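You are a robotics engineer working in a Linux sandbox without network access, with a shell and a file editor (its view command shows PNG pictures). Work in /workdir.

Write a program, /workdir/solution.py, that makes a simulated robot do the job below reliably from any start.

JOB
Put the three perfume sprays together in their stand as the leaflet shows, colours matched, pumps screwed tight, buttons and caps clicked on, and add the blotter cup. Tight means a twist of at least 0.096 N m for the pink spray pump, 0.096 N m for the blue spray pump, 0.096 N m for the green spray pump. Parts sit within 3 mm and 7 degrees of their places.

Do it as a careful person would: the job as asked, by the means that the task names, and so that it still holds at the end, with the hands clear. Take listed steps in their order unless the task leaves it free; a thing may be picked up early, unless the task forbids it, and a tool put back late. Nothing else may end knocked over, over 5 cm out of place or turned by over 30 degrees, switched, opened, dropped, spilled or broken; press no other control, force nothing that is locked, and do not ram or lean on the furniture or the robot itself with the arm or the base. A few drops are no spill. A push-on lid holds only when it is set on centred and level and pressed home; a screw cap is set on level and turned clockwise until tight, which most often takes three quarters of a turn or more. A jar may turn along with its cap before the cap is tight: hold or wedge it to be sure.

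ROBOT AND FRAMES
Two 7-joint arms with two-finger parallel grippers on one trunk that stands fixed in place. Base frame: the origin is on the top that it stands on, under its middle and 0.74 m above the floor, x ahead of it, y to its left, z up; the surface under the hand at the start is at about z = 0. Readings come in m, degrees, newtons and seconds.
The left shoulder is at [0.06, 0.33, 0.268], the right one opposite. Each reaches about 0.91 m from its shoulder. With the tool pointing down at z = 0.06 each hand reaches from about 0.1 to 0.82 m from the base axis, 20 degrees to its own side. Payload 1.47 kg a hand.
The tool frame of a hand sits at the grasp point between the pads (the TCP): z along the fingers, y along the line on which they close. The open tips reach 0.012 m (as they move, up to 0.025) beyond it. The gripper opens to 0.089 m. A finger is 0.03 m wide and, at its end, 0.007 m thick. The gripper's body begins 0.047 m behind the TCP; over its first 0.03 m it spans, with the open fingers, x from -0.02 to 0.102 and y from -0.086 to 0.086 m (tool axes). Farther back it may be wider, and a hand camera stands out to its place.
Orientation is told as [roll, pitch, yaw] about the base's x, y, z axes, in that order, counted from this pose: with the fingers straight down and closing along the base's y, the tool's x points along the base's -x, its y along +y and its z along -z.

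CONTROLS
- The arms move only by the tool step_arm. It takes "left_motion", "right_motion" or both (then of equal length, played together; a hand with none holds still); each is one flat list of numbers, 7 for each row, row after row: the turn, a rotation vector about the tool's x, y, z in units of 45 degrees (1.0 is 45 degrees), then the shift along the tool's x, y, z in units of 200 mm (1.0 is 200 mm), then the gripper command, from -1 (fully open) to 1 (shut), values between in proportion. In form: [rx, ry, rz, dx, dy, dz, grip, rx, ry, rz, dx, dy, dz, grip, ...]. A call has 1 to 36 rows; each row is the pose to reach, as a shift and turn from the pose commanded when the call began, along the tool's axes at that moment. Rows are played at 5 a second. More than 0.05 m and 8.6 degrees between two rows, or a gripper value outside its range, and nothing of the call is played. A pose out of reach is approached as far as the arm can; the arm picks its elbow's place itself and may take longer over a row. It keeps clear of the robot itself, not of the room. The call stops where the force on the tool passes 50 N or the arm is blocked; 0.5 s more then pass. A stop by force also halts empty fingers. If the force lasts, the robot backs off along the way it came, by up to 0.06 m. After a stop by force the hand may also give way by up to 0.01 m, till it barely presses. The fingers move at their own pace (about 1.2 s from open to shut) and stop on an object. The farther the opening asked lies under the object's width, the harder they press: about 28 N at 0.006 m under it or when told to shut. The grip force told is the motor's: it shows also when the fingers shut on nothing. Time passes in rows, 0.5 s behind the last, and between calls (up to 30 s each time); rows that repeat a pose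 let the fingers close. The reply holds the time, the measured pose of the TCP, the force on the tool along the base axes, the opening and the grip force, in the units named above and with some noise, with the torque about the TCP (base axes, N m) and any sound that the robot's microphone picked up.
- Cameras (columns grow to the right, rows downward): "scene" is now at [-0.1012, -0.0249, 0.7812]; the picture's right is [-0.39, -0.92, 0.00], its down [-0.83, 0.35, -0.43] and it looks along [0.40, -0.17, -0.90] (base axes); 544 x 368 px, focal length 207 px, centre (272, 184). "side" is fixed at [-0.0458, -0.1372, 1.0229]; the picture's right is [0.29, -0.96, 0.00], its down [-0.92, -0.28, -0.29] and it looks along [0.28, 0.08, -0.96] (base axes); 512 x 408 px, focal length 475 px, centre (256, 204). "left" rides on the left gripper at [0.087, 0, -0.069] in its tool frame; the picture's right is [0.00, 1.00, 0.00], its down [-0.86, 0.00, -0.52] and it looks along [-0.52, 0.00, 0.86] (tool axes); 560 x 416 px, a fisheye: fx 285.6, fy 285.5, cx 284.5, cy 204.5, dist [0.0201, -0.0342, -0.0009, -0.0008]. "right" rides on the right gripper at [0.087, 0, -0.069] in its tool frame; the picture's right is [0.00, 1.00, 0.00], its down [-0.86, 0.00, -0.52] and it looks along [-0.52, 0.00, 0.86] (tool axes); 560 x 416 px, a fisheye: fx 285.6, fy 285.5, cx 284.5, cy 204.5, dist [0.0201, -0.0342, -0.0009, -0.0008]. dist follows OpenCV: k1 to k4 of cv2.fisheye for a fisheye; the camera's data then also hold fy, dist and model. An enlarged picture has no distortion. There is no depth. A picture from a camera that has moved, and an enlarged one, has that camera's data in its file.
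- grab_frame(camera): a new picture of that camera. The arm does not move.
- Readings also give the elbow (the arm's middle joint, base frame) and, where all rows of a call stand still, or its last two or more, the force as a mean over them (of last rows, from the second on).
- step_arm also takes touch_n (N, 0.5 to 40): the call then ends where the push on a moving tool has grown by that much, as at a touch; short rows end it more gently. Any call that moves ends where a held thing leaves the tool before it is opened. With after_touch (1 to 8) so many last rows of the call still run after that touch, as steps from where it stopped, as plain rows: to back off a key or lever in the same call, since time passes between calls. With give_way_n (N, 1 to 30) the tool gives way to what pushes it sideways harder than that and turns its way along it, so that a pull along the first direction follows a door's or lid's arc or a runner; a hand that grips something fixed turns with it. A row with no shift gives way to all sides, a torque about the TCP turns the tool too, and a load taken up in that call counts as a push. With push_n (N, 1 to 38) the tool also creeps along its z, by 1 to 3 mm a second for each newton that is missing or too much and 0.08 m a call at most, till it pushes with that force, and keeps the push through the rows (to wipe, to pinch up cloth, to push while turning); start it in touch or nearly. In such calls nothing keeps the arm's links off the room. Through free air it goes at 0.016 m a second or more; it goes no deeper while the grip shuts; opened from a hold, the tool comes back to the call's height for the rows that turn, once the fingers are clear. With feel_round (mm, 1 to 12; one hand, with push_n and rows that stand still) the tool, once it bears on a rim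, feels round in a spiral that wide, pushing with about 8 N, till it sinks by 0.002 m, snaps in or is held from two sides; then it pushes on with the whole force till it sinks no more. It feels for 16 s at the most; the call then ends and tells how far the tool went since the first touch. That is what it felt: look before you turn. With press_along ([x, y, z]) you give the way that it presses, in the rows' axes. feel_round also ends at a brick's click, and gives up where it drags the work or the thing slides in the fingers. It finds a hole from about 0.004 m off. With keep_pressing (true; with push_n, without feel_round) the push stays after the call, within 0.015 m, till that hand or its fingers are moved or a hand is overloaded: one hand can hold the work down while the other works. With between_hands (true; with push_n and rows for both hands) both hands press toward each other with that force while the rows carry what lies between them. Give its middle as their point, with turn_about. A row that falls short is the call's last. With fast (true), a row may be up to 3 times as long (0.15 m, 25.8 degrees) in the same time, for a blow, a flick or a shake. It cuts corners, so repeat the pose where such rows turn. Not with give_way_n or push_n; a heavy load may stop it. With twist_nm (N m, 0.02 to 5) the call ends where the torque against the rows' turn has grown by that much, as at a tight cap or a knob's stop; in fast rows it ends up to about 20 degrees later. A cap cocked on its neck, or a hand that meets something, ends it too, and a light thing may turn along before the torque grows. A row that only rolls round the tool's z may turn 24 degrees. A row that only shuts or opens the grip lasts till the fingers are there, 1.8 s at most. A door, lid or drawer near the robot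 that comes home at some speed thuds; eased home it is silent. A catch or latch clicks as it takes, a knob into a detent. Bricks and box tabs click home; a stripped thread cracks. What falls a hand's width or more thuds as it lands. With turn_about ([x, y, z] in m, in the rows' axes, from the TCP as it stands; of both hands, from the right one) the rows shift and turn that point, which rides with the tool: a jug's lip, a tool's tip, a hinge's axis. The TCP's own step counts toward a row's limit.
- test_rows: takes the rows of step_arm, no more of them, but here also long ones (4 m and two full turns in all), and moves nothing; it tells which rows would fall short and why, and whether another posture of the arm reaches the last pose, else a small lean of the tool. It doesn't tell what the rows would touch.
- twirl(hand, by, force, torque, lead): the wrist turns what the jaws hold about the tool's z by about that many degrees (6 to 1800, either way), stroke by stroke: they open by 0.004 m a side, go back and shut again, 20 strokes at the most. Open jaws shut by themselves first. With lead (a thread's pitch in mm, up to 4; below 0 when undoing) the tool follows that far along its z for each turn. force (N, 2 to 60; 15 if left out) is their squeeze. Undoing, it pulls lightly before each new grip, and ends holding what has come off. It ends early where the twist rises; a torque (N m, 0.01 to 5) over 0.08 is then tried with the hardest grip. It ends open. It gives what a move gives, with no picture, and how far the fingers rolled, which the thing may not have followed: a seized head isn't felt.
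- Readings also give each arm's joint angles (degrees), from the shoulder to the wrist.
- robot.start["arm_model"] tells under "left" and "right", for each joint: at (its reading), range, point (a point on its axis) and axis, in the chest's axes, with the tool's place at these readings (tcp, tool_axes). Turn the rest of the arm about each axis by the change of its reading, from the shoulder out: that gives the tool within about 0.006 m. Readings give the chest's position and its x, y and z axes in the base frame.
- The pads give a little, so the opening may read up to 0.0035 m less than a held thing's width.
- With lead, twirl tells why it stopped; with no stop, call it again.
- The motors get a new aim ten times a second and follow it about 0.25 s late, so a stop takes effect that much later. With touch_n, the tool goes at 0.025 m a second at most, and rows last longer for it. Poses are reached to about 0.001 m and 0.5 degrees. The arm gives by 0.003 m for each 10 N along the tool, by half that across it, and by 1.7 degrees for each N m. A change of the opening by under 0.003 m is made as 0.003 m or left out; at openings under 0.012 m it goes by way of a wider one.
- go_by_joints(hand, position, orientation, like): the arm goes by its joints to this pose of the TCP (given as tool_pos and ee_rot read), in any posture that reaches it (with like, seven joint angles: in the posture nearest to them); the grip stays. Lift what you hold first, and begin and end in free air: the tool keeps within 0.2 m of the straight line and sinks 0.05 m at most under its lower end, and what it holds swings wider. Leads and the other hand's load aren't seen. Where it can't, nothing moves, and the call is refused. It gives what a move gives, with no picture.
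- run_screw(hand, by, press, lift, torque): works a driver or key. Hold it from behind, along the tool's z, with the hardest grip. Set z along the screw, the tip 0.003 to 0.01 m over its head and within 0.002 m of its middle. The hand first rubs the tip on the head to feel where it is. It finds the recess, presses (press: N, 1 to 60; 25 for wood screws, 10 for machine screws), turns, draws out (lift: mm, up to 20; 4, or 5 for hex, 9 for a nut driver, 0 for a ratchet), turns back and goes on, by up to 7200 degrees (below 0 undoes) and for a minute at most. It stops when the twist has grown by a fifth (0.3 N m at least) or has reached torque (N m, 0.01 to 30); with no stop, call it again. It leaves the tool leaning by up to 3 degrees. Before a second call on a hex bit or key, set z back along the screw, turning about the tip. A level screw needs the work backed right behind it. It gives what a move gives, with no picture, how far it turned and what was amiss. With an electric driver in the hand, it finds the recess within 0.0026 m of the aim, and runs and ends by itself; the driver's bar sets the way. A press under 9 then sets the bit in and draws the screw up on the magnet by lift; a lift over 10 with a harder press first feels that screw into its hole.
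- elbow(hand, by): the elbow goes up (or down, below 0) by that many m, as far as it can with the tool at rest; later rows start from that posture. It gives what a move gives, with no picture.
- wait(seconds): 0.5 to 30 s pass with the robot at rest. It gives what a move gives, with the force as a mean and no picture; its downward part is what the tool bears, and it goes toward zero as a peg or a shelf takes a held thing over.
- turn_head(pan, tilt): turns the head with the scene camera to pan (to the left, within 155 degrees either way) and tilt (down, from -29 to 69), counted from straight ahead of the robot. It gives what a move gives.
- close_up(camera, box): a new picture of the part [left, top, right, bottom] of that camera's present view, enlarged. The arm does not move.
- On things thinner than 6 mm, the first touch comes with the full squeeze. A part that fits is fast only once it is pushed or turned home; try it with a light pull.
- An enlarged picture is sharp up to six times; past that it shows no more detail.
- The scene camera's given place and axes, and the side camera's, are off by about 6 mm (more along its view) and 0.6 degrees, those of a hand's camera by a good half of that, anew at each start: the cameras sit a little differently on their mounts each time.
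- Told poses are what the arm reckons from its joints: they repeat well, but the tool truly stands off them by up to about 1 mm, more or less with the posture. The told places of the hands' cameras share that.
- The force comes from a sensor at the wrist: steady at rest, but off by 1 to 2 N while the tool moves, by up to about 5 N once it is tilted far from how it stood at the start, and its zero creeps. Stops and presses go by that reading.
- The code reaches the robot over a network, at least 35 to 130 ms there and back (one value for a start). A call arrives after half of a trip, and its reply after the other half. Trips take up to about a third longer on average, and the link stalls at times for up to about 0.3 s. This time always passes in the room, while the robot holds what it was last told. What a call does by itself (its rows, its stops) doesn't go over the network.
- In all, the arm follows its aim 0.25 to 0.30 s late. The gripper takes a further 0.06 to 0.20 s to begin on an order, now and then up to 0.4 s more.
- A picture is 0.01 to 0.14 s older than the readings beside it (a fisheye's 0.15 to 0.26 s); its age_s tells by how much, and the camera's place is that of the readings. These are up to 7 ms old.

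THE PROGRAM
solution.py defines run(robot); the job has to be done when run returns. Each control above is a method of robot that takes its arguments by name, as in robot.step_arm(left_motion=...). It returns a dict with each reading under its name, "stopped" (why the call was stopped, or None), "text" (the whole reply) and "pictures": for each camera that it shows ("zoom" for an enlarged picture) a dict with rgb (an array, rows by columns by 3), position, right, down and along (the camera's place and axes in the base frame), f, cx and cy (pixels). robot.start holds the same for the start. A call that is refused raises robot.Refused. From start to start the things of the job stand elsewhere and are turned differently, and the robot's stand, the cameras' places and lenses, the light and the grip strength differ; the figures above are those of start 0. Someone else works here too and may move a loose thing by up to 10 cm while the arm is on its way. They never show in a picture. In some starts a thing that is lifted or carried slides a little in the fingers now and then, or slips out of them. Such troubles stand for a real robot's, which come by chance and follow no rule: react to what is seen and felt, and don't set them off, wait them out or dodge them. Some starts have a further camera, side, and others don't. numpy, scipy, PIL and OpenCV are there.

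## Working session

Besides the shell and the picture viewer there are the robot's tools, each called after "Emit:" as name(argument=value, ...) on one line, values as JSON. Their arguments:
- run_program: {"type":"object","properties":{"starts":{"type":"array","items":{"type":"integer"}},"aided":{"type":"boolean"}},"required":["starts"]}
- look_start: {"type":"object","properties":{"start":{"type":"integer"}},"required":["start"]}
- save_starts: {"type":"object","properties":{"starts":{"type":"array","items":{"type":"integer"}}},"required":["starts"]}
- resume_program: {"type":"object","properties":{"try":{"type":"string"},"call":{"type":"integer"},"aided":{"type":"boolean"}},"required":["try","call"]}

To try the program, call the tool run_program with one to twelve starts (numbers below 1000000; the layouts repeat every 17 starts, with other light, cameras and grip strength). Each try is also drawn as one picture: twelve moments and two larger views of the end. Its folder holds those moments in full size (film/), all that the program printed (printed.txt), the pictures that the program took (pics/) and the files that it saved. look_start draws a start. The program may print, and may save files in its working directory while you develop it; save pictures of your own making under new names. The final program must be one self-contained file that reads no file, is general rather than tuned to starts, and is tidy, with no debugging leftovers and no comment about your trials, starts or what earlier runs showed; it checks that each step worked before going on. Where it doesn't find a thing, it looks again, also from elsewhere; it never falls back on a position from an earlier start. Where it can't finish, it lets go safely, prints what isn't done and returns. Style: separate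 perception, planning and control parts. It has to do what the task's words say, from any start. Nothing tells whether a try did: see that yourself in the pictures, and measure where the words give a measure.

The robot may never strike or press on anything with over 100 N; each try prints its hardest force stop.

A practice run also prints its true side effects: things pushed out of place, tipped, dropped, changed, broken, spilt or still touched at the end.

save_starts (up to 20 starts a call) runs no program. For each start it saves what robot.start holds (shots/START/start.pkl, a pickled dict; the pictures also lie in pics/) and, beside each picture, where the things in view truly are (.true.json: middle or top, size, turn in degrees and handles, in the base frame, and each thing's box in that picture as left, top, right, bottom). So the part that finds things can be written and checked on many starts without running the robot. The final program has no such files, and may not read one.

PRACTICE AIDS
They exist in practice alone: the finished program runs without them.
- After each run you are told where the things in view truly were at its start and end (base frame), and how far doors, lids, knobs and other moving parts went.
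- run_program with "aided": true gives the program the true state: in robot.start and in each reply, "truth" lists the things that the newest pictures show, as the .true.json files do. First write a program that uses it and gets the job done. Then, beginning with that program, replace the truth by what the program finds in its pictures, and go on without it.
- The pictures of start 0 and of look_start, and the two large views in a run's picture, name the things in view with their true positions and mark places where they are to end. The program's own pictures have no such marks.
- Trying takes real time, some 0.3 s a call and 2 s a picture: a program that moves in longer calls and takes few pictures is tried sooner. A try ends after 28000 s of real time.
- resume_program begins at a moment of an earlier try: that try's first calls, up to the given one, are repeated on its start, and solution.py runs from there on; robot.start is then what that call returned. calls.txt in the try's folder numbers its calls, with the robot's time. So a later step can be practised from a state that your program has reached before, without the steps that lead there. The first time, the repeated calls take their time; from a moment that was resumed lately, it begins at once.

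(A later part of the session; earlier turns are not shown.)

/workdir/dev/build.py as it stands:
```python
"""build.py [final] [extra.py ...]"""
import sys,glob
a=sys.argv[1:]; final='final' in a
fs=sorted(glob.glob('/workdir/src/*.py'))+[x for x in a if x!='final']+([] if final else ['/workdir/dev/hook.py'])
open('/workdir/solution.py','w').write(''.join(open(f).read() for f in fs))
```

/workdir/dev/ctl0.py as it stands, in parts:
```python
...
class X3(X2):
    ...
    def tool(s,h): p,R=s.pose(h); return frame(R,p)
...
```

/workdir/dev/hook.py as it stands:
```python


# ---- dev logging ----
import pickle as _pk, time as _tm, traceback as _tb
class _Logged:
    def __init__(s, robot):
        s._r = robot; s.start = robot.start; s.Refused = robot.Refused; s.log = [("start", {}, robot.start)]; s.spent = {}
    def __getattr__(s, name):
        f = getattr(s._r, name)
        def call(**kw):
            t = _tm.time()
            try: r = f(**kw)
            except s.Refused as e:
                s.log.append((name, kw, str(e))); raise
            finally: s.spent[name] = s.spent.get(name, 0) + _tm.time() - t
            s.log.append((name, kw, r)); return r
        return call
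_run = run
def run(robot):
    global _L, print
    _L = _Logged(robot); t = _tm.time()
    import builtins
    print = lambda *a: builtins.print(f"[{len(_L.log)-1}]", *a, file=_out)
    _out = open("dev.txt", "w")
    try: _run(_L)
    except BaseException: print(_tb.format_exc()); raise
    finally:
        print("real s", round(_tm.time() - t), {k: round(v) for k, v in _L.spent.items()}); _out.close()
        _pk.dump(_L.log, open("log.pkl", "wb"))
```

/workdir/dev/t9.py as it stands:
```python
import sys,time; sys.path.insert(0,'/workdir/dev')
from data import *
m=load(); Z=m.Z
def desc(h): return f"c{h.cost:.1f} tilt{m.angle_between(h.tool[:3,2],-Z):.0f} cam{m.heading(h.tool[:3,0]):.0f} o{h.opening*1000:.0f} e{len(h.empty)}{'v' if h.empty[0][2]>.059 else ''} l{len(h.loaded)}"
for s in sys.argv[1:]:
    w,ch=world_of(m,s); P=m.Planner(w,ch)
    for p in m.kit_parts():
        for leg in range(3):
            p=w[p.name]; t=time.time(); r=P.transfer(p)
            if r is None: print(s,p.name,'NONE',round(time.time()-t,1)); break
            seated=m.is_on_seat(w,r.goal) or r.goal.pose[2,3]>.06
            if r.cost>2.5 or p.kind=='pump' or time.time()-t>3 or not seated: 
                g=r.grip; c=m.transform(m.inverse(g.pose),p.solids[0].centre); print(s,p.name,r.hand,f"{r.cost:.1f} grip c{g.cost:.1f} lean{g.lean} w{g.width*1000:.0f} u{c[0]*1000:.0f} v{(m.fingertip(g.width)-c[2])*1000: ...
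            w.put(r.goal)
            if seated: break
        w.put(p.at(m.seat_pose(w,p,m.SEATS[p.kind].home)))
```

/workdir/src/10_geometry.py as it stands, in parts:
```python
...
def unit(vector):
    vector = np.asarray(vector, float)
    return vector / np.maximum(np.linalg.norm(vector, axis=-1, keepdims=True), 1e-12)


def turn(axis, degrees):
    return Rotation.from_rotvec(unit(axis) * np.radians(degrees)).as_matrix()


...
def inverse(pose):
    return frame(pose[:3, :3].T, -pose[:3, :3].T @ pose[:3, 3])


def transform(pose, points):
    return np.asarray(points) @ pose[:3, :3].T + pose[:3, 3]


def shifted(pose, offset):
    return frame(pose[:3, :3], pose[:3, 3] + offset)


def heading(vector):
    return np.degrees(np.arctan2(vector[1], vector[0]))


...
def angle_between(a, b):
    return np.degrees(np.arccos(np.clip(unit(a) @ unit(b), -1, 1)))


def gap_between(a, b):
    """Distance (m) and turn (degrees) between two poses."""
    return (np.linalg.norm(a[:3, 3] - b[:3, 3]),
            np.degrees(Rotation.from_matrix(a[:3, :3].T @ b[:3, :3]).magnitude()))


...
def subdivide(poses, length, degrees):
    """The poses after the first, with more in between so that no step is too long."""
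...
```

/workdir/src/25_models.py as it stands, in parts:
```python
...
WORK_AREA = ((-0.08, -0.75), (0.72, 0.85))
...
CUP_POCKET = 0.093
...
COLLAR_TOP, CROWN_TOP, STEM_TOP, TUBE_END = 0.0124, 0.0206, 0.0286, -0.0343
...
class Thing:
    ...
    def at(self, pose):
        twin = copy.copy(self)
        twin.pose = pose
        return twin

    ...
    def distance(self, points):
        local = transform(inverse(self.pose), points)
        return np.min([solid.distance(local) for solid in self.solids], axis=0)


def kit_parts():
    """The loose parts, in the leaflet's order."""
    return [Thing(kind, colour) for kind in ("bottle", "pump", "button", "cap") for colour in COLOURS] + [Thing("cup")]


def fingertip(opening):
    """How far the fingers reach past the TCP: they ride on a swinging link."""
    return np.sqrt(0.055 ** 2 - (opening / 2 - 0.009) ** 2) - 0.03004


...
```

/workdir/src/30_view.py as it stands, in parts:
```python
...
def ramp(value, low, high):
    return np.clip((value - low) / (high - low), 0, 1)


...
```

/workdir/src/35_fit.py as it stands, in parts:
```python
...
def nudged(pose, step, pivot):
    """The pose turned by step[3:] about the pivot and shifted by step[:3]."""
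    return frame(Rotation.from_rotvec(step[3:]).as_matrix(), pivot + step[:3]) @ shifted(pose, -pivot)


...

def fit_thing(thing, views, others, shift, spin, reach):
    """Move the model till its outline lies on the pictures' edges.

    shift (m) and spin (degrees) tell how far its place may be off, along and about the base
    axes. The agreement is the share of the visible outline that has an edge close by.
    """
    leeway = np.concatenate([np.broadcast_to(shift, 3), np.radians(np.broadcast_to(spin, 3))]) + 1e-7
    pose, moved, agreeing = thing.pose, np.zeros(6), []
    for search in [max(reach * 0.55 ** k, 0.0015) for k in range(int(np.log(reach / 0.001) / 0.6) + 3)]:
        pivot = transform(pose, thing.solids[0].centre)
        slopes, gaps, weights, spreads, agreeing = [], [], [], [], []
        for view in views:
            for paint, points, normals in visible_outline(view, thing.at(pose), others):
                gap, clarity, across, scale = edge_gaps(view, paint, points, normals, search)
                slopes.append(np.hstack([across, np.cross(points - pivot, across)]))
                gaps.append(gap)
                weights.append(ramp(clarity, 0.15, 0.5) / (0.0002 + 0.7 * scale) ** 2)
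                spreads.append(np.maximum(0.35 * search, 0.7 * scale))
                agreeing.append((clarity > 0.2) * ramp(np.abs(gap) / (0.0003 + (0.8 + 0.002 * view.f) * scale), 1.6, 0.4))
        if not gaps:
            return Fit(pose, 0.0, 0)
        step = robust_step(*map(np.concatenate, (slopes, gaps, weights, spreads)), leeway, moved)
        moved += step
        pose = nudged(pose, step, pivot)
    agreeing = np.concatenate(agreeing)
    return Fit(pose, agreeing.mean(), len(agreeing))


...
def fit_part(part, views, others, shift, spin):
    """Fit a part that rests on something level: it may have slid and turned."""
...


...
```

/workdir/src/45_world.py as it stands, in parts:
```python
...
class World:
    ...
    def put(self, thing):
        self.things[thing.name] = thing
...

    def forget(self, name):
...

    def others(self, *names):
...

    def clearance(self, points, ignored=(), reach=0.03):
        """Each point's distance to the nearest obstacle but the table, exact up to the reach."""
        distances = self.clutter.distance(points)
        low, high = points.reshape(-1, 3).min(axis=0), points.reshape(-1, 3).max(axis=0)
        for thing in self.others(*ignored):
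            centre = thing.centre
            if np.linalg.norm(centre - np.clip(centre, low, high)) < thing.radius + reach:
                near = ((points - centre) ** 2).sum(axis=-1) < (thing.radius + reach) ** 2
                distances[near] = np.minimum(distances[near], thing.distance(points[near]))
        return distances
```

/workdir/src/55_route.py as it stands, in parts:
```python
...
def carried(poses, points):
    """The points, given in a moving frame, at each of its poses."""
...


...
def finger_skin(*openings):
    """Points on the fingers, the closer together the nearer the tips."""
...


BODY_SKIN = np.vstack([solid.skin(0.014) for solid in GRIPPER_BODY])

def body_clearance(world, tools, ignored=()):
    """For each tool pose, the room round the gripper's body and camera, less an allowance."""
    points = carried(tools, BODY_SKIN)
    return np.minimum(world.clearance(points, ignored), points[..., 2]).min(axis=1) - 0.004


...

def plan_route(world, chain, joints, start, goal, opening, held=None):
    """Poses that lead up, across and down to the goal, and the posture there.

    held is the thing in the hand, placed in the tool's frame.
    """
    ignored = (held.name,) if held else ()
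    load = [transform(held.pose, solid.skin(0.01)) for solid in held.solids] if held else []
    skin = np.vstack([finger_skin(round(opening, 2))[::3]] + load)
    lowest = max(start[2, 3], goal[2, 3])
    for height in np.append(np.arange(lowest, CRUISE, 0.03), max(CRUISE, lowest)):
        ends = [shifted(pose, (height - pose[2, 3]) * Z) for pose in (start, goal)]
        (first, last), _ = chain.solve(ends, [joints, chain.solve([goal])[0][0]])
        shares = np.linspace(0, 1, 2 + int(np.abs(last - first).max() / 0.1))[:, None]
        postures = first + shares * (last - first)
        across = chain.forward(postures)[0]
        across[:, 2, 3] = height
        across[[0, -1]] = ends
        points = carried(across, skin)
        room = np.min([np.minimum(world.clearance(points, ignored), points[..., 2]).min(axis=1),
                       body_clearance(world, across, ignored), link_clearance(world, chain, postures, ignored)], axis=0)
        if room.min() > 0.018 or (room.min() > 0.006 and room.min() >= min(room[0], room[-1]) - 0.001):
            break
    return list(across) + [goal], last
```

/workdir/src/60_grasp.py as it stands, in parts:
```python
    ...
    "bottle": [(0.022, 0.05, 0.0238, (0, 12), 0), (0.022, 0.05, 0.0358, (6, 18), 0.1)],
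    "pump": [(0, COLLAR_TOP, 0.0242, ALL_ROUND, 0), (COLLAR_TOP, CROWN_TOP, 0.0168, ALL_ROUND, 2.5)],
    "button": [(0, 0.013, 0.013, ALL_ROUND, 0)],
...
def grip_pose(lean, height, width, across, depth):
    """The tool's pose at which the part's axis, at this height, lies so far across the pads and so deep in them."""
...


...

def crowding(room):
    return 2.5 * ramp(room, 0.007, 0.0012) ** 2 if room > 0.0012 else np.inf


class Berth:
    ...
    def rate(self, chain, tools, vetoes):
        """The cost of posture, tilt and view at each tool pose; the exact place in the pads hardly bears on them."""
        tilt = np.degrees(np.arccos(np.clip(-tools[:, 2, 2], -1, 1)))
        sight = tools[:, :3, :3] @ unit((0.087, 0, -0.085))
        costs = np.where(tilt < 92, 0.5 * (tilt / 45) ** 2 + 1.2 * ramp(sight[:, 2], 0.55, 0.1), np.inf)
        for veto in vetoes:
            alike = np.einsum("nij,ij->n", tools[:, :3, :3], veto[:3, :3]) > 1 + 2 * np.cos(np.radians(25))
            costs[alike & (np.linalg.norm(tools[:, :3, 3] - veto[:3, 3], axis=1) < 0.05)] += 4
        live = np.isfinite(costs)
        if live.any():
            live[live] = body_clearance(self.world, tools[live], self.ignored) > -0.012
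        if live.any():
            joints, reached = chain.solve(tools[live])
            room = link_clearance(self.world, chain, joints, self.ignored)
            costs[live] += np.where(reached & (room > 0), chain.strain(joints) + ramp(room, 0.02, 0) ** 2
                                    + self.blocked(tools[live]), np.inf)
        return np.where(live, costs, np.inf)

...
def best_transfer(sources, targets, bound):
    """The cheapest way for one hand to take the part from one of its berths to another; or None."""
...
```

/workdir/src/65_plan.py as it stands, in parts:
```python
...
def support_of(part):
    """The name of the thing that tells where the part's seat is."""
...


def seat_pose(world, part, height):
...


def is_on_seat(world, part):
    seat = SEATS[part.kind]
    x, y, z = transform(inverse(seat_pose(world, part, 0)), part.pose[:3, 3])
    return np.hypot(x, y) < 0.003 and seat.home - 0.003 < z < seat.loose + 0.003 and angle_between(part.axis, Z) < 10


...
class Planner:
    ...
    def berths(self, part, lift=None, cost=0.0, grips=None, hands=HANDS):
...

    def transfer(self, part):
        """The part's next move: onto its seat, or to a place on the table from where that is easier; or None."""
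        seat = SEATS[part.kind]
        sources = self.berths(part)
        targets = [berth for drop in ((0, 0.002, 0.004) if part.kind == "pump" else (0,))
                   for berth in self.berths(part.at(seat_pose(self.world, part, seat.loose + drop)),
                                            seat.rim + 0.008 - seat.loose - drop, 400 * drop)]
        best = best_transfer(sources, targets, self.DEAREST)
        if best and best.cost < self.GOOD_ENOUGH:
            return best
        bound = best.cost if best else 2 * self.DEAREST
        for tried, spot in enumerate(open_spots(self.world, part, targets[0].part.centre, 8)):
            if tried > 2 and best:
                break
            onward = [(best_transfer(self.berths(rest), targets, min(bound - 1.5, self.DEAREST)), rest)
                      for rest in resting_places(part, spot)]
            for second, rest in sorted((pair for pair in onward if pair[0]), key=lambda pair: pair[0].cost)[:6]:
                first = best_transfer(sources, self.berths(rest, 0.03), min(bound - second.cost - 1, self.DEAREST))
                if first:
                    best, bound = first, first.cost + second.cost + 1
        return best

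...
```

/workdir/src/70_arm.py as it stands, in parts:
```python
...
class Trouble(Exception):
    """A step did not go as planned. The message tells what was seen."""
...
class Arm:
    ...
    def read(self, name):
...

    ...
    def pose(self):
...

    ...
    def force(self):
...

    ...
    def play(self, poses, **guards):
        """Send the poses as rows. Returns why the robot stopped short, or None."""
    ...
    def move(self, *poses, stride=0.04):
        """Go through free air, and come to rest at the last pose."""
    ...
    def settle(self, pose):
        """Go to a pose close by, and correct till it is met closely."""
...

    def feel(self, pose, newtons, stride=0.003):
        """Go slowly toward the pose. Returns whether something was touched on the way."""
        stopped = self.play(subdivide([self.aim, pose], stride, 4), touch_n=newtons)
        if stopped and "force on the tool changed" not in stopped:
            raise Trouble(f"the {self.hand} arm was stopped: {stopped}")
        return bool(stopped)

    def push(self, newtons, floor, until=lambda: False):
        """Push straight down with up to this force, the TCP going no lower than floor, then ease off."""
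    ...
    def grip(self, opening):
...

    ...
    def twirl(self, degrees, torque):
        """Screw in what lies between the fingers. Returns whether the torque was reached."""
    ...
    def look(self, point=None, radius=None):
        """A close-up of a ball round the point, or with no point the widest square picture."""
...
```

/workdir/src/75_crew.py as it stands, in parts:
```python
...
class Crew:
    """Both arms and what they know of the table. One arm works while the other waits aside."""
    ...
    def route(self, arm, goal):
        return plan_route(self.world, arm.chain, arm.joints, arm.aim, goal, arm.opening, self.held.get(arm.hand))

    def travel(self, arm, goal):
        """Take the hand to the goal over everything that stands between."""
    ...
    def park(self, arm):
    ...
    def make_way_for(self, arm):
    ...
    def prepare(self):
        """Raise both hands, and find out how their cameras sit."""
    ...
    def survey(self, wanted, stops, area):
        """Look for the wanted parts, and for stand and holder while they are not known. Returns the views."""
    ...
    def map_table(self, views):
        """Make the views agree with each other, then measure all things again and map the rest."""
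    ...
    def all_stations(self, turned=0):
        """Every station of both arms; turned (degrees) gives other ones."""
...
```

```bash
cd /workdir && export OMP_NUM_THREADS=1; cat > dev/ed.py <<'E'
def sub(p,a,b):
    import glob
    p=glob.glob(f'/workdir/src/{p}*.py')[0] if not p.startswith('/') else p
    s=open(p).read(); assert s.count(a)==1,(p,s.count(a),a); open(p,'w').write(s.replace(a,b))
def between(p,a,b,new):
    """replace from the start of a up to (not including) b"""
    import glob
    p=glob.glob(f'/workdir/src/{p}*.py')[0]
    s=open(p).read(); assert s.count(a)==1,(p,s.count(a),a); i=s.index(a); j=s.index(b,i+1) if b else len(s); open(p,'w').write(s[:i]+new+s[j:])
E
PYTHONPATH=dev python3 - <<'E'
from ed import *
between('45','        distances = self.clutter.distance(points)',None,'''        flat = points.reshape(-1, 3)
        distances, things = self.clutter.distance(flat), self.others(*ignored)
        centres = np.array([thing.centre for thing in things])
        radii = np.array([thing.radius for thing in things]) + reach
        nearby = 2 * centres @ flat.T - np.einsum("ij,ij->i", flat, flat) > ((centres ** 2).sum(axis=1) - radii ** 2)[:, None]
        for thing, near in zip(things, nearby):
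            if near.any():
                distances[near] = np.minimum(distances[near], thing.distance(flat[near]))
        return distances.reshape(points.shape[:-1])
''')
sub('60','''        costs = np.where(tilt < 92, 0.5 * (tilt / 45) ** 2 + 1.2 * ramp(sight[:, 2], 0.55, 0.1), np.inf)
''','''        costs = 0.5 * (tilt / 45) ** 2 + 1.2 * ramp(sight[:, 2], 0.55, 0.1)
''')
sub('60','''        live = np.isfinite(costs)
        if live.any():
            live[live] = body_clearance(self.world, tools[live], self.ignored) > -0.012
''','''        live = (tilt < 92) & (np.abs(tools[:, 2, 1]) < 0.55)
        if live.any():
            live[live] = body_clearance(self.world, tools[live], self.ignored, 5) > -0.012
''')
sub('55','''def body_clearance(world, tools, ignored=()):''','''def body_clearance(world, tools, ignored=(), coarseness=1):''')
sub('55','carried(tools, BODY_SKIN)','carried(tools, BODY_SKIN[::coarseness])')
sub('60','''(COLLAR_TOP, CROWN_TOP, 0.0168, ALL_ROUND, 2.5)],''','''(COLLAR_TOP, CROWN_TOP, 0.0168, ALL_ROUND, 2.5),
             (TUBE_END, TUBE_END + 0.016, 0.003, ALL_ROUND, 3.5)],''')
sub('65','''        bound = best.cost if best else 2 * self.DEAREST
''','''        bound = best.cost if best else 2 * self.DEAREST
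        hands = {berth.hand for berth in targets if np.isfinite(min(berth.least.values()))}
''')
sub('65','best_transfer(self.berths(rest), targets','best_transfer(self.berths(rest, hands=sorted(hands)), targets')
E
sed -i 's/    for p in m.kit_parts():/    for p in m.kit_parts()[:6]:/' dev/t9.py
(timeout 560 python3 dev/t9.py 29 > /tmp/o1.txt 2>&1 & timeout 560 python3 dev/t9.py 33 25 > /tmp/o2.txt 2>&1; wait); cat /tmp/o1.txt /tmp/o2.txt
```

```text
29 pink pump left 4.8 grip c3.5 lean-90 w3 u-32 v6 to[0.353 0.355 0.012] | c0.8 tilt15 cam-61 o17 e1 l3 | c0.4 tilt15 cam60 o17 e1 l1 t52.3
29 pink pump right 3.9 grip c1.4 lean-30 w24 u-6 v3 to[0.352 0.066 0.07 ] | c1.2 tilt60 cam60 o38 e1 l1 | c1.2 tilt30 cam50 o38 e1 l1 t0.6
29 blue pump left 5.4 grip c0.7 lean75 w24 u-6 v4 to[0.357 0.004 0.07 ] | c1.4 tilt15 cam-169 o38 e1 l1 | c3.3 tilt75 cam65 o38 e1 l1 t16.2
29 green pump right 6.4 grip c4.0 lean-90 w3 u-38 v9 to[0.225 0.031 0.012] | c2.3 tilt30 cam169 o17 e1 l3 | c0.2 tilt0 cam90 o17 e1v l1 t92.0
29 green pump left 4.1 grip c1.1 lean75 w24 u-9 v5 to[ 0.362 -0.058  0.07 ] | c0.4 tilt15 cam-90 o38 e1 l1 | c2.6 tilt75 cam65 o38 e1 l1 t0.8
33 pink pump left 6.9 grip c4.0 lean-90 w3 u-26 v6 to[0.455 0.403 0.012] | c2.7 tilt15 cam-17 o9 e1 l1 | c0.3 tilt0 cam30 o17 e1v l1 t30.2
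33 pink pump right 5.0 grip c1.4 lean-30 w24 u-6 v3 to[0.314 0.095 0.07 ] | c2.4 tilt60 cam30 o38 e1 l1 | c1.2 tilt30 cam32 o38 e1 l1 t5.5
33 blue pump left 0.8 grip c0.0 lean-90 w24 u0 v10 to[0.378 0.405 0.012] | c0.3 tilt0 cam174 o38 e1v l1 | c0.5 tilt0 cam60 o38 e1v l1 t40.5
33 blue pump right 4.7 grip c1.4 lean-30 w24 u-6 v3 to[0.316 0.033 0.07 ] | c2.0 tilt60 cam60 o38 e1 l1 | c1.2 tilt30 cam32 o38 e1 l1 t5.5
33 green pump left 5.6 grip c0.7 lean75 w24 u-6 v4 to[ 0.318 -0.029  0.07 ] | c1.5 tilt15 cam-80 o38 e1v l1 | c3.4 tilt75 cam62 o38 e1 l1 t11.9
25 pink pump left 0.5 grip c0.0 lean90 w24 u0 v10 to[0.453 0.72  0.012] | c0.3 tilt0 cam36 o38 e1v l1 | c0.2 tilt0 cam120 o38 e1v l1 t13.7
25 pink pump left 4.3 grip c1.4 lean-30 w24 u-6 v3 to[0.325 0.498 0.07 ] | c1.7 tilt60 cam-60 o38 e1 l1 | c1.2 tilt30 cam30 o38 e1 l1 t0.6
25 blue pump right 1.6 grip c0.3 lean90 w24 u0 v5 to[0.144 0.125 0.012] | c1.0 tilt15 cam132 o38 e1 l1 | c0.2 tilt0 cam-0 o38 e1v l1 t30.7
25 blue pump right 4.8 grip c1.1 lean75 w24 u-9 v5 to[0.325 0.436 0.07 ] | c0.4 tilt15 cam-0 o38 e1 l1 | c3.3 tilt75 cam105 o38 e1 l1 t6.4
25 green pump right 0.5 grip c0.0 lean90 w24 u0 v10 to[0.147 0.12  0.012] | c0.4 tilt0 cam-34 o38 e1v l1 | c0.2 tilt0 cam60 o38 e1v l1 t15.4
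25 green pump right 3.5 grip c0.7 lean75 w24 u-6 v4 to[0.325 0.374 0.07 ] | c0.5 tilt15 cam60 o38 e1 l1 | c2.3 tilt75 cam75 o38 e1 l1 t0.6
```

```bash
cd /workdir && export OMP_NUM_THREADS=1; PYTHONPATH=dev python3 - <<'E'
from ed import *
sub('35','def fit_thing(thing, views, others, shift, spin, reach):','def fit_thing(thing, views, others, shift, spin, reach, axes=np.eye(3)):')
sub('35','''along and about the base
    axes. The''','''along and about the
    axes. The''')
sub('35','slopes.append(np.hstack([across, np.cross(points - pivot, across)]))','slopes.append(np.hstack([across @ axes, np.cross(points - pivot, across) @ axes]))')
sub('35','pose = nudged(pose, step, pivot)\n    agreeing','pose = nudged(pose, (step.reshape(2, 3) @ axes.T).ravel(), pivot)\n    agreeing')
sub('55','start, goal, opening, held=None','start, goal, openings, held=None')
sub('55','finger_skin(round(opening, 2))[::3]','finger_skin(*np.round(openings, 2))[::3]')
sub('75','''        return plan_route(self.world, arm.chain, arm.joints, arm.aim, goal, arm.opening, self.held.get(arm.hand))
''','''        held = self.held.get(arm.hand)
        openings = (arm.opening, arm.opening if held else arm.asked_opening)
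        return plan_route(self.world, arm.chain, arm.joints, arm.aim, goal, openings, held)
''')
sub('70','''        stopped = self.play(subdivide([self.aim, pose], stride, 4), touch_n=newtons)''','''        stopped = self.play(subdivide([self.aim, pose], stride, 4) + [pose] * 2, touch_n=newtons)''')
sub('70','def feel(self, pose, newtons, stride=0.003)','def feel(self, pose, newtons, stride=0.005)')
sub('60','''def crowding(room):''','''def working_grip(part):
    """From straight above: round a pump's collar to screw it, else with shut fingertips on the top to press it."""
    if part.kind == "pump":
        return Grip(0, 0, grip_pose(0, 0.002, 0.0242, 0, 0), 0.0242, ALL_ROUND)
    return Grip(0, 0, grip_pose(0, part.solids[0].z[1], 0, 0, 0), 0.0, ALL_ROUND)


def clamped(part, tool, meant):
    """The part in the tool's frame, once the pads have centred and squared it to the pose that was meant."""
    seen = inverse(tool) @ part.pose
    pivot, middle = (transform(pose, part.solids[0].centre) for pose in (meant, seen))
    pitch = Rotation.from_matrix(seen[:3, :3] @ meant[:3, :3].T).as_rotvec() * Y
    return part.at(nudged(meant, np.append((middle - pivot) * (1, 0, 1), pitch), pivot))


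def crowding(room):''')
sub('65','''def is_on_seat(world, part):
    seat = SEATS[part.kind]
    x, y, z = transform(inverse(seat_pose(world, part, 0)), part.pose[:3, 3])
''','''def seat_offset(world, part):
    return transform(inverse(seat_pose(world, part, 0)), part.pose[:3, 3])


def is_on_seat(world, part):
    seat, (x, y, z) = SEATS[part.kind], seat_offset(world, part)
''')
sub('65','seat.loose + 0.003 and','seat.loose + 0.005 and')
E
cat > src/80_skills.py <<'E'


# ----------------------------------------------------------------------------
# Control: picking, placing and fastening
# ----------------------------------------------------------------------------

class Mislaid(Trouble):
    """A thing is not where it was thought to be."""

    def __init__(self, thing, message):
        super().__init__(message)
        self.thing = thing


class Handler:
    TOUCH = 4.0          # newtons at which a careful move ends
    HARDEST_PRESS = 44.0
    TIGHT = 0.18         # newton metres, with a margin over what is asked
    # Where to try next when a part meets the rim of its seat: (toward the camera, across), in millimetres.
    SECOND_TRIES = ((0, 0), (0.8, 0), (-0.8, 0), (0, 0.7), (0, -0.7), (1.5, 0), (-1.5, 0),
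                    (0.8, 0.7), (-0.8, -0.7), (0.8, -0.7), (-0.8, 0.7))

    def __init__(self, crew):
        self.crew, self.world = crew, crew.world
        self.trail = []

    def watch(self, arm, point, radius):
        view = arm.look(point, radius)
        if arm.hand in self.crew.held:
            held = self.crew.held[arm.hand]
            view.blockers.append(held.at(view.tool @ held.pose))
        return view

    def measure(self, arm, thing, views):
        """Add a view of the thing to the views, and place the thing anew from them all."""
        others = self.world.others(thing.name)
        view = self.watch(arm, thing.centre, thing.radius + 0.015)
        fit = fit_slab if thing.kind == "stand" else functools.partial(fit_part, spin=6)
        latest = fit(thing, [view], others, 0.005)
        if latest.samples > 15 and latest.agreement < 0.4:
            raise Mislaid(thing, f"the {thing.name} is not seen where it was")
        views.append(view)
        return self.world.put(thing.at(fit(thing.at(latest.pose), views, others, 0.002).pose))

    def creep(self, arm, pose):
        """Go on into a tight place, where nothing should be touched."""
        self.trail.append(arm.aim)
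        if arm.feel(pose, self.TOUCH):
            raise Trouble(f"the {arm.hand} hand touched something on its way in")
        if gap_between(arm.pose, pose)[0] > 0.003:
            raise Trouble(f"the {arm.hand} arm fell short of a pose")

    def back_out(self, arm, way):
        start = arm.aim
        self.trail = [shifted(start, way[-1])]
        arm.move(*[shifted(start, offset) for offset in way], stride=0.012)
        self.trail = []

    def approach(self, arm, landmark, hold, short_by=0.0):
        """Bring the fingers to the hold, following the landmark as it is seen on the way. Returns it as last seen."""
        self.crew.make_way_for(arm)
        arm.asked_opening = hold.opening
        self.crew.travel(arm, shifted(hold.tool, hold.empty[-1]))
        seen, views, outward = landmark, [], unit(hold.empty[0])
        for offset in [*hold.empty[-2::-1], 0.02 * outward, short_by * outward]:
            seen = self.measure(arm, seen, views)
            distance, angle = gap_between(seen.pose, landmark.pose)
            if distance > 0.004 or angle > 8:
                raise Trouble(f"the {landmark.name} is {distance * 1000:.0f} mm and {angle:.0f} degrees off where it was")
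            self.creep(arm, shifted(seen.pose @ inverse(landmark.pose) @ hold.tool, offset))
        return self.measure(arm, seen, views)

    def pick(self, arm, part, transfer):
        hold, width = transfer.pick, transfer.grip.width
        seen = self.approach(arm, part, hold)
        found = arm.grip(0.0)
        if not width - 0.004 < found < width + 0.002:
            arm.grip(hold.opening)
            raise Mislaid(part, f"the fingers shut to {found * 1000:.1f} mm on the {part.name}")
        self.crew.held[arm.hand] = clamped(seen, arm.pose, inverse(hold.tool) @ part.pose)
        self.world.forget(part.name)
        self.check_hold(arm)
        self.back_out(arm, hold.loaded)
        self.check_hold(arm)

    def check_hold(self, arm):
        held = self.crew.held[arm.hand]
        view = arm.look(transform(arm.pose, held.centre), held.radius + 0.012)
        return fit_thing(held.at(view.tool @ held.pose), [view], self.world.others(), (0.002, 0, 0.002), (0, 6, 0),
                         0.005, view.tool[:3, :3])

    def place(self, arm, goal, hold, meant, support=None):
        """Take the held part down to the goal and let go. meant is its planned pose in the hand."""
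        hover, target = shifted(hold.tool, hold.loaded[-1]), hold.tool @ meant
        self.crew.travel(arm, shifted(hover, 0.04 * Z))
        if support:
            views = []
            seen = self.measure(arm, support, views)
            arm.move(hover)
            change = self.measure(arm, seen, views).pose @ inverse(support.pose)
            target, goal = change @ target, goal.at(change @ goal.pose)
        self.check_hold(arm)
        self.lower(arm, target @ inverse(self.crew.held[arm.hand].pose), hold.loaded[-1][2] - 0.005)
        arm.grip(hold.opening)
        del self.crew.held[arm.hand]
        self.world.put(goal)
        self.back_out(arm, hold.empty)

    def lower(self, arm, tool, lift):
        """Go down to the tool pose from that high, trying close by where the part meets a rim."""
        forward = unit(np.cross(tool[:3, 1], -Z))
        self.trail = [shifted(tool, (lift + 0.02) * Z)]
        for along, across in self.SECOND_TRIES:
            aim = shifted(tool, (along * forward + across * tool[:3, 1]) / 1000)
            arm.settle(shifted(aim, lift * Z))
            if arm.feel(shifted(aim, -0.001 * Z), 3.0, 0.003) and arm.pose[2, 3] > tool[2, 3] + 0.002:
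                arm.push(8.0, tool[2, 3] + 0.001)
            if arm.pose[2, 3] < tool[2, 3] + 0.003:
                return
            arm.move(shifted(arm.aim, (tool[2, 3] + lift - arm.aim[2, 3]) * Z), stride=0.006)
        raise Trouble(f"the {self.crew.held[arm.hand].name} does not go down into its place")

    def inspect(self, arm, part):
        """Look whether the part sits on its seat, and how high. Returns it as seen."""
        support, seat = self.world[support_of(part)], SEATS[part.kind]
        view = self.watch(arm, part.centre - 0.02 * Z * (support.kind == "bottle"), 0.06)
        others = self.world.others(part.name)
        if support.kind == "bottle":
            self.world.put(support.at(fit_part(support, [view], others + [part], 0.002, 2).pose))
            fits = [fit_thing(part.at(seat_pose(self.world, part, height)), [view], others, (0, 0, 0.002), 0, 0.002)
                    for height in (seat.home, seat.loose)]
        else:
            fits = [fit_part(part, [view], others, 0.003, 3)]
        fit = max(fits, key=lambda fit: fit.agreement)
        if fit.agreement < 0.45 or not is_on_seat(self.world, part.at(fit.pose)):
            raise Mislaid(part, f"the {part.name} is not seen on its seat")
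        return self.world.put(part.at(fit.pose))

    def screw(self, arm, part, hold):
        """Screw the pump on. Returns whether the twist rose to tight."""
        self.approach(arm, self.world[support_of(part)], hold)
        tight = arm.twirl(1300, self.TIGHT)
        arm.grip(hold.opening)
        self.back_out(arm, hold.empty)
        return tight

    def press(self, arm, part, hold):
        """Press the part home with shut fingertips. Returns whether it was heard to click."""
        self.approach(arm, self.world[support_of(part)], hold, 0.004)
        home = hold.tool[2, 3] + SEATS[part.kind].home - seat_offset(self.world, part)[2]
        sounds = self.crew.link.sounds
        sounds.clear()
        arm.feel(shifted(arm.aim, (home - 0.002 - arm.aim[2, 3]) * Z), self.TOUCH, 0.002)
        arm.push(self.HARDEST_PRESS, home - 0.004, lambda: bool(sounds))
        self.back_out(arm, hold.empty)
        return bool(sounds)
E
cat > src/90_job.py <<'E'


# ----------------------------------------------------------------------------
# The job
# ----------------------------------------------------------------------------

class Job:
    TRIES = 8

    def __init__(self, robot):
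        self.crew = Crew(robot)
        self.world = self.crew.world
        self.planner = Planner(self.world, {hand: arm.chain for hand, arm in self.crew.arms.items()})
        self.handler = Handler(self.crew)
        self.done = set()

    def take_stock(self):
        self.crew.prepare()
        views = []
        for turned in (0, 12, -12):
            missing = [part for part in kit_parts() if part.name not in self.world]
            if missing or not self.world.pockets:
                views += self.crew.survey(missing, self.crew.all_stations(turned), WORK_AREA)
        self.crew.map_table(views)

    def engage(self, hand):
        self.planner.busy_hand = hand
        return self.crew.arms[hand]

    def carry(self, part):
        transfer = self.planner.transfer(part)
        if not transfer:
            raise Trouble(f"no safe way to move the {part.name} was found")
        arm = self.engage(transfer.hand)
        to_seat = is_on_seat(self.world, transfer.goal)
        self.handler.pick(arm, part, transfer)
        self.handler.place(arm, transfer.goal, transfer.place, inverse(transfer.pick.tool) @ part.pose,
                           self.world[support_of(part)] if to_seat else None)
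        if to_seat:
            self.handler.inspect(arm, self.world[part.name])

    def fasten(self, part):
        visit = self.planner.visit(part, working_grip(part))
        if not visit:
            raise Trouble(f"neither hand can get at the {part.name} from above")
        arm, seat = self.engage(visit[0]), SEATS[part.kind]
        felt = (self.handler.screw if part.kind == "pump" else self.handler.press)(arm, part, visit[1])
        height = seat_offset(self.world, self.handler.inspect(arm, part))[2]
        if not felt or height > seat.home + 0.0015:
            raise Trouble(f"the {part.name} is not fast yet")

    def fit(self, model):
        for _ in range(3):
            if not is_on_seat(self.world, self.world[model.name]):
                self.carry(self.world[model.name])
        if model.kind in ("pump", "button", "cap"):
            self.fasten(self.world[model.name])

    def do(self):
        self.take_stock()
        for model in kit_parts():
            self.fit(model)
        for arm in self.crew.arms.values():
            self.crew.park(arm)


def run(robot):
    Job(robot).do()
E
cat > dev/spy.py <<'E'


# ---- dev spying (truth comparisons in aided runs) ----
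_N={'marble perfume stand':'stand','pump holder':'holder','blotter cup':'cup'}
def _truth():
    for n,k,r in _L.log[::-1][:3]:
        if isinstance(r,dict) and r.get('truth'): return {_N.get(t['name'],t['name'].replace(' spray','').replace(' perfume','')):t for t in r['truth']}
    return {}
def _mm(v): return str((np.asarray(v)*1000).round(1).tolist()).replace(' ','')
def _lev(arm):
    y=unit(arm.pose[:3,1]*(1,1,0)); return np.column_stack([np.cross(y,-Z),y,Z])
def _wrap(cls,name,after=None,before=None):
    f=getattr(cls,name)
    def g(s,*a,**k):
        if before: before(s,*a,**k)
        r=f(s,*a,**k)
        if after: after(r,s,*a,**k)
        return r
    setattr(cls,name,g)
def _desc(h): return f"c{h.cost:.1f} tilt{angle_between(h.tool[:3,2],-Z):.0f} cam{heading(h.tool[:3,0]):.0f} o{h.opening*1000:.0f} e{len(h.empty)} l{len(h.loaded)}"
def _tr(r,s,p):
    if not r: return
    g=r.grip; c=transform(inverse(g.pose),p.solids[0].centre)
    print('PLAN',p.name,r.hand,f"{r.cost:.1f} lean{g.lean} w{g.width*1000:.0f} u{c[0]*1000:.0f} v{(fingertip(g.width)-c[2])*1000:.0f} to{r.goal.pose[:3,3].round(3)} |",_desc(r.pick),'|',_desc(r.place),'t',_L.log[-1][2].get('t'))
_wrap(Planner,'transfer',_tr)
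_ft=fit_thing
def fit_thing(*a,**k):
    global _F
    r=_ft(*a,**k); _F=(globals().get('_F',[])+[r])[-3:]; return r
def _me(r,s,arm,thing,views):
    t=_truth().get(thing.name)
    print('  meas',thing.name,f'a{_F[-2].agreement:.2f}/{_F[-2].samples}',t and _mm((r.centre-t['centre'])@_lev(arm)))
_wrap(Handler,'measure',_me)
def _ch(r,s,arm):
    h=s.crew.held[arm.hand]; t=_truth().get(h.name); L=_lev(arm); b=h.at(arm.pose@h.pose)
    print('  hold',f'w{arm.opening*1000:.1f}',r and (f'a{r.agreement:.2f}/{r.samples} fit-belief {_mm((h.at(r.pose).centre-b.centre)@L)} {np.degrees(Rotation.from_matrix(r.pose[:3,:3]@b.pose[:3,:3].T).as_rotvec())@L[:,1]:.1f}'),t and f"truth-belief {_mm((t['centre']-b.centre)@L)} tilt {t.get('tilt',0)} vs {angle_between(b.axis,Z):.0f}")
_wrap(Handler,'check_hold',_ch)
def _lo(s,arm,tool,lift):
    global _T0
    _T0=tool; T=_truth(); h=s.crew.held[arm.hand]; t=T.get(h.name); sup=T.get(support_of(h))
    if t and sup:
        c=np.array(sup['centre'])
        if sup is T.get('stand'):
            x=turn(Z,sup['yaw'])[:,0]; c=c+x*np.sign(x@s.world['stand'].pose[:3,0])*s.world.pockets.get(h.colour,CUP_POCKET)
        print('  AIM error',_mm(((t['centre']+tool[:3,3]-arm.pose[:3,3]-c)@_lev(arm))[:2]))
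_wrap(Handler,'lower',None,_lo)
def _fe(r,s,pose,n,stride=None):
    if r or stride: print('  feel',r,'short by',_mm((s.pose[:3,3]-pose[:3,3])@_lev(s)),'F',(s.force@_lev(s)).round(1))
_wrap(Arm,'feel',_fe)
_wrap(Arm,'push',lambda r,s,n,fl,*a: print('  push',n,round(r,1),'over floor',_mm(s.pose[2,3]-fl),s.link.sounds))
_wrap(Arm,'twirl',lambda r,s,*a: print('  twirl',r,_L.log[-1][2]['text'].splitlines()[0][:150]))
def _in(r,s,arm,p):
    t=_truth().get(p.name); print('  insp',p.name,[round(f.agreement,2) for f in _F],_mm(seat_offset(s.world,r)-Z*SEATS[p.kind].home),t and f"err {_mm(r.centre-t['centre'])} tilt {t.get('tilt',0)}")
_wrap(Handler,'inspect',_in)
E
python3 dev/build.py dev/spy.py && python3 -c "import solution"
```

```text
(no output)
```

Emit:
run_program(starts=[17,18], aided=true)

```text
start 17: the program crashed; ended at 172 s after 225 calls; force stops 0; side effects: none; picture: runs/020_start17/film.png
truly, at the start (base frame, m): marble perfume stand middle [0.264, -0.039, 0.014], turned -91.0 degrees; pink perfume bottle middle [0.17, 0.154, 0.031], turned -72.0 degrees; blue perfume bottle middle [0.189, 0.094, 0.031], turned 40.0 degrees; green perfume bottle middle [0.359, 0.218, 0.031], turned 145.0 degrees; blotter cup middle [0.155, -0.216, 0.042], turned 121.0 degrees; pink spray pump middle [0.391, -0.346, 0.012], turned 102.0 degrees; pink spray button middle [0.436, -0.032, 0.007], turned 153.0 degrees; pink spray cap middle [0.386, 0.026, 0.014], turned 84.0 degrees; blue spray pump middle [0.165, 0.019, 0.012], turned 129.0 degrees; blue spray button middle [0.186, -0.17, 0.007], turned -105.0 degrees; blue spray cap middle [0.153, 0.252, 0.014], turned 29.0 degrees; green spray pump middle [0.184, -0.286, 0.012], turned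 33.0 degrees; green spray button middle [0.307, -0.391, 0.007], turned 161.0 degrees; green spray cap middle [0.454, 0.251, 0.014], turned -77.0 degrees; pump holder middle [0.328, -0.25, 0.025], turned -87.0 degrees; perfume spray leaflet middle [0.571, -0.009, 0.133], turned -86.0 degrees
truly, at the end (base frame, m): marble perfume stand middle [0.264, -0.039, 0.014], turned -91.0 degrees; pink perfume bottle middle [0.17, 0.154, 0.031], turned -72.0 degrees; blue perfume bottle middle [0.189, 0.094, 0.031], turned 40.0 degrees; green perfume bottle middle [0.359, 0.218, 0.031], turned 145.0 degrees; blotter cup middle [0.155, -0.216, 0.042], turned 121.0 degrees; pink spray pump middle [0.391, -0.346, 0.012], turned 102.0 degrees; pink spray button middle [0.436, -0.032, 0.007], turned 153.0 degrees; pink spray cap middle [0.386, 0.026, 0.014], turned 84.0 degrees; blue spray pump middle [0.165, 0.019, 0.012], turned 129.0 degrees; blue spray button middle [0.186, -0.17, 0.007], turned -105.0 degrees; blue spray cap middle [0.153, 0.252, 0.014], turned 29.0 degrees; green spray pump middle [0.184, -0.286, 0.012], turned 33.0 degrees; green spray button middle [0.307, -0.391, 0.007], turned 161.0 degrees; green spray cap middle [0.454, 0.251, 0.014], turned -77.0 degrees; stepped side middle [0.215, 0.675, 0.083], turned -90.0 degrees; tester stand sign middle [0.215, 0.63, 0.039], turned -180.0 degrees
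Traceback (most recent call last):
  File "solution.py", line 1950, in run
    try: _run(_L)
         ~~~~^^^^
  File "solution.py", line 1871, in run
    Job(robot).do()
    ~~~~~~~~~~~~~^^
  File "solution.py", line 1865, in do
    self.fit(model)
    ~~~~~~~~^^^^^^^
  File "solution.py", line 1858, in fit
    self.carry(self.world[model.name])
    ~~~~~~~~~~^^^^^^^^^^^^^^^^^^^^^^^^
  File "solution.py", line 1839, in carry
    self.handler.pick(arm, part, transfer)
    ~~~~~~~~~~~~~~~~~^^^^^^^^^^^^^^^^^^^^^
  File "solution.py", line 1722, in pick
    seen = self.approach(arm, part, hold)
  File "solution.py", line 1710, in approach
    self.crew.travel(arm, shifted(hold.tool, hold.empty[-1]))
    ~~~~~~~~~~~~~~~~^^^^^^^^^^^^^^^^^^^^^^^^^^^^^^^^^^^^^^^^^
  File "solution.py", line 1555, in travel
    arm.move(*poses)
    ~~~~~~~~^^^^^^^^
  File "solution.py", line 1437, in move
    raise Trouble(f"the {self.hand} arm fell short of a pose ({stopped or 'no stop was told'})")
<run_path>.Trouble: the right arm fell short of a pose (no stop was told)

start 18: the program crashed; ended at 357 s after 325 calls; force stops 0; side effects: sp pump pink is still touched; picture: runs/020_start18/film.png
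truly, at the start (base frame, m): marble perfume stand middle [0.325, -0.145, 0.014], turned -90.0 degrees; pink perfume bottle middle [0.424, -0.275, 0.031], turned -89.0 degrees; blue perfume bottle middle [0.413, -0.161, 0.031], turned -125.0 degrees; green perfume bottle middle [0.237, -0.029, 0.031], turned -108.0 degrees; blotter cup middle [0.186, -0.393, 0.042], turned -177.0 degrees; pink spray pump middle [0.229, -0.276, 0.012], turned -7.0 degrees; pink spray button middle [0.206, 0.053, 0.007], turned 24.0 degrees; pink spray cap middle [0.359, 0.091, 0.014], turned 67.0 degrees; blue spray pump middle [0.258, -0.204, 0.012], turned 111.0 degrees; blue spray button middle [0.165, -0.252, 0.007], turned 133.0 degrees; blue spray cap middle [0.156, 0.007, 0.014], turned -74.0 degrees; green spray pump middle [0.177, -0.081, 0.012], turned 56.0 degrees; green spray button middle [0.156, 0.076, 0.007], turned 98.0 degrees; green spray cap middle [0.357, 0.212, 0.014], turned -6.0 degrees; perfume spray leaflet middle [0.604, -0.04, 0.133], turned -93.0 degrees; powder brush middle [0.445, -0.567, 0.034], turned -90.0 degrees
truly, at the end (base frame, m): marble perfume stand middle [0.325, -0.145, 0.014], turned -90.0 degrees; pink perfume bottle middle [0.326, -0.052, 0.043], turned -90.0 degrees; blue perfume bottle middle [0.325, -0.114, 0.043], turned -90.0 degrees; green perfume bottle middle [0.325, -0.176, 0.043], turned -90.0 degrees; blotter cup middle [0.186, -0.393, 0.042], turned -177.0 degrees; pink spray pump middle [0.326, -0.052, 0.316], turned -141.0 degrees; pink spray button middle [0.206, 0.053, 0.007], turned 24.0 degrees; pink spray cap middle [0.359, 0.091, 0.014], turned 67.0 degrees; blue spray pump middle [0.258, -0.204, 0.012],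 turned 111.0 degrees; blue spray button middle [0.165, -0.252, 0.007], turned 133.0 degrees; blue spray cap middle [0.156, 0.007, 0.014], turned -74.0 degrees; green spray pump middle [0.177, -0.081, 0.012], turned 56.0 degrees; green spray button middle [0.156, 0.076, 0.007], turned 98.0 degrees; green spray cap middle [0.357, 0.212, 0.014], turned -6.0 degrees; brown eyeshadow pan middle [0.24, -0.6, 0.008], turned -90.0 degrees; blue eyeshadow pan middle [0.24, -0.534, 0.008], turned -90.0 degrees
Traceback (most recent call last):
  File "solution.py", line 1950, in run
    try: _run(_L)
         ~~~~^^^^
  File "solution.py", line 1871, in run
    Job(robot).do()
    ~~~~~~~~~~~~~^^
  File "solution.py", line 1865, in do
    self.fit(model)
    ~~~~~~~~^^^^^^^
  File "solution.py", line 1858, in fit
    self.carry(self.world[model.name])
    ~~~~~~~~~~^^^^^^^^^^^^^^^^^^^^^^^^
  File "solution.py", line 1840, in carry
    self.handler.place(arm, transfer.goal, transfer.place, inverse(transfer.pick.tool) @ part.pose,
    ~~~~~~~~~~~~~~~~~~^^^^^^^^^^^^^^^^^^^^^^^^^^^^^^^^^^^^^^^^^^^^^^^^^^^^^^^^^^^^^^^^^^^^^^^^^^^^^
  File "solution.py", line 1742, in place
    self.crew.travel(arm, shifted(hover, 0.04 * Z))
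    ~~~~~~~~~~~~~~~~^^^^^^^^^^^^^^^^^^^^^^^^^^^^^^^
  File "solution.py", line 1555, in travel
    arm.move(*poses)
    ~~~~~~~~^^^^^^^^
  File "solution.py", line 1437, in move
    raise Trouble(f"the {self.hand} arm fell short of a pose ({stopped or 'no stop was told'})")
<run_path>.Trouble: the left arm fell short of a pose (no stop was told)
```

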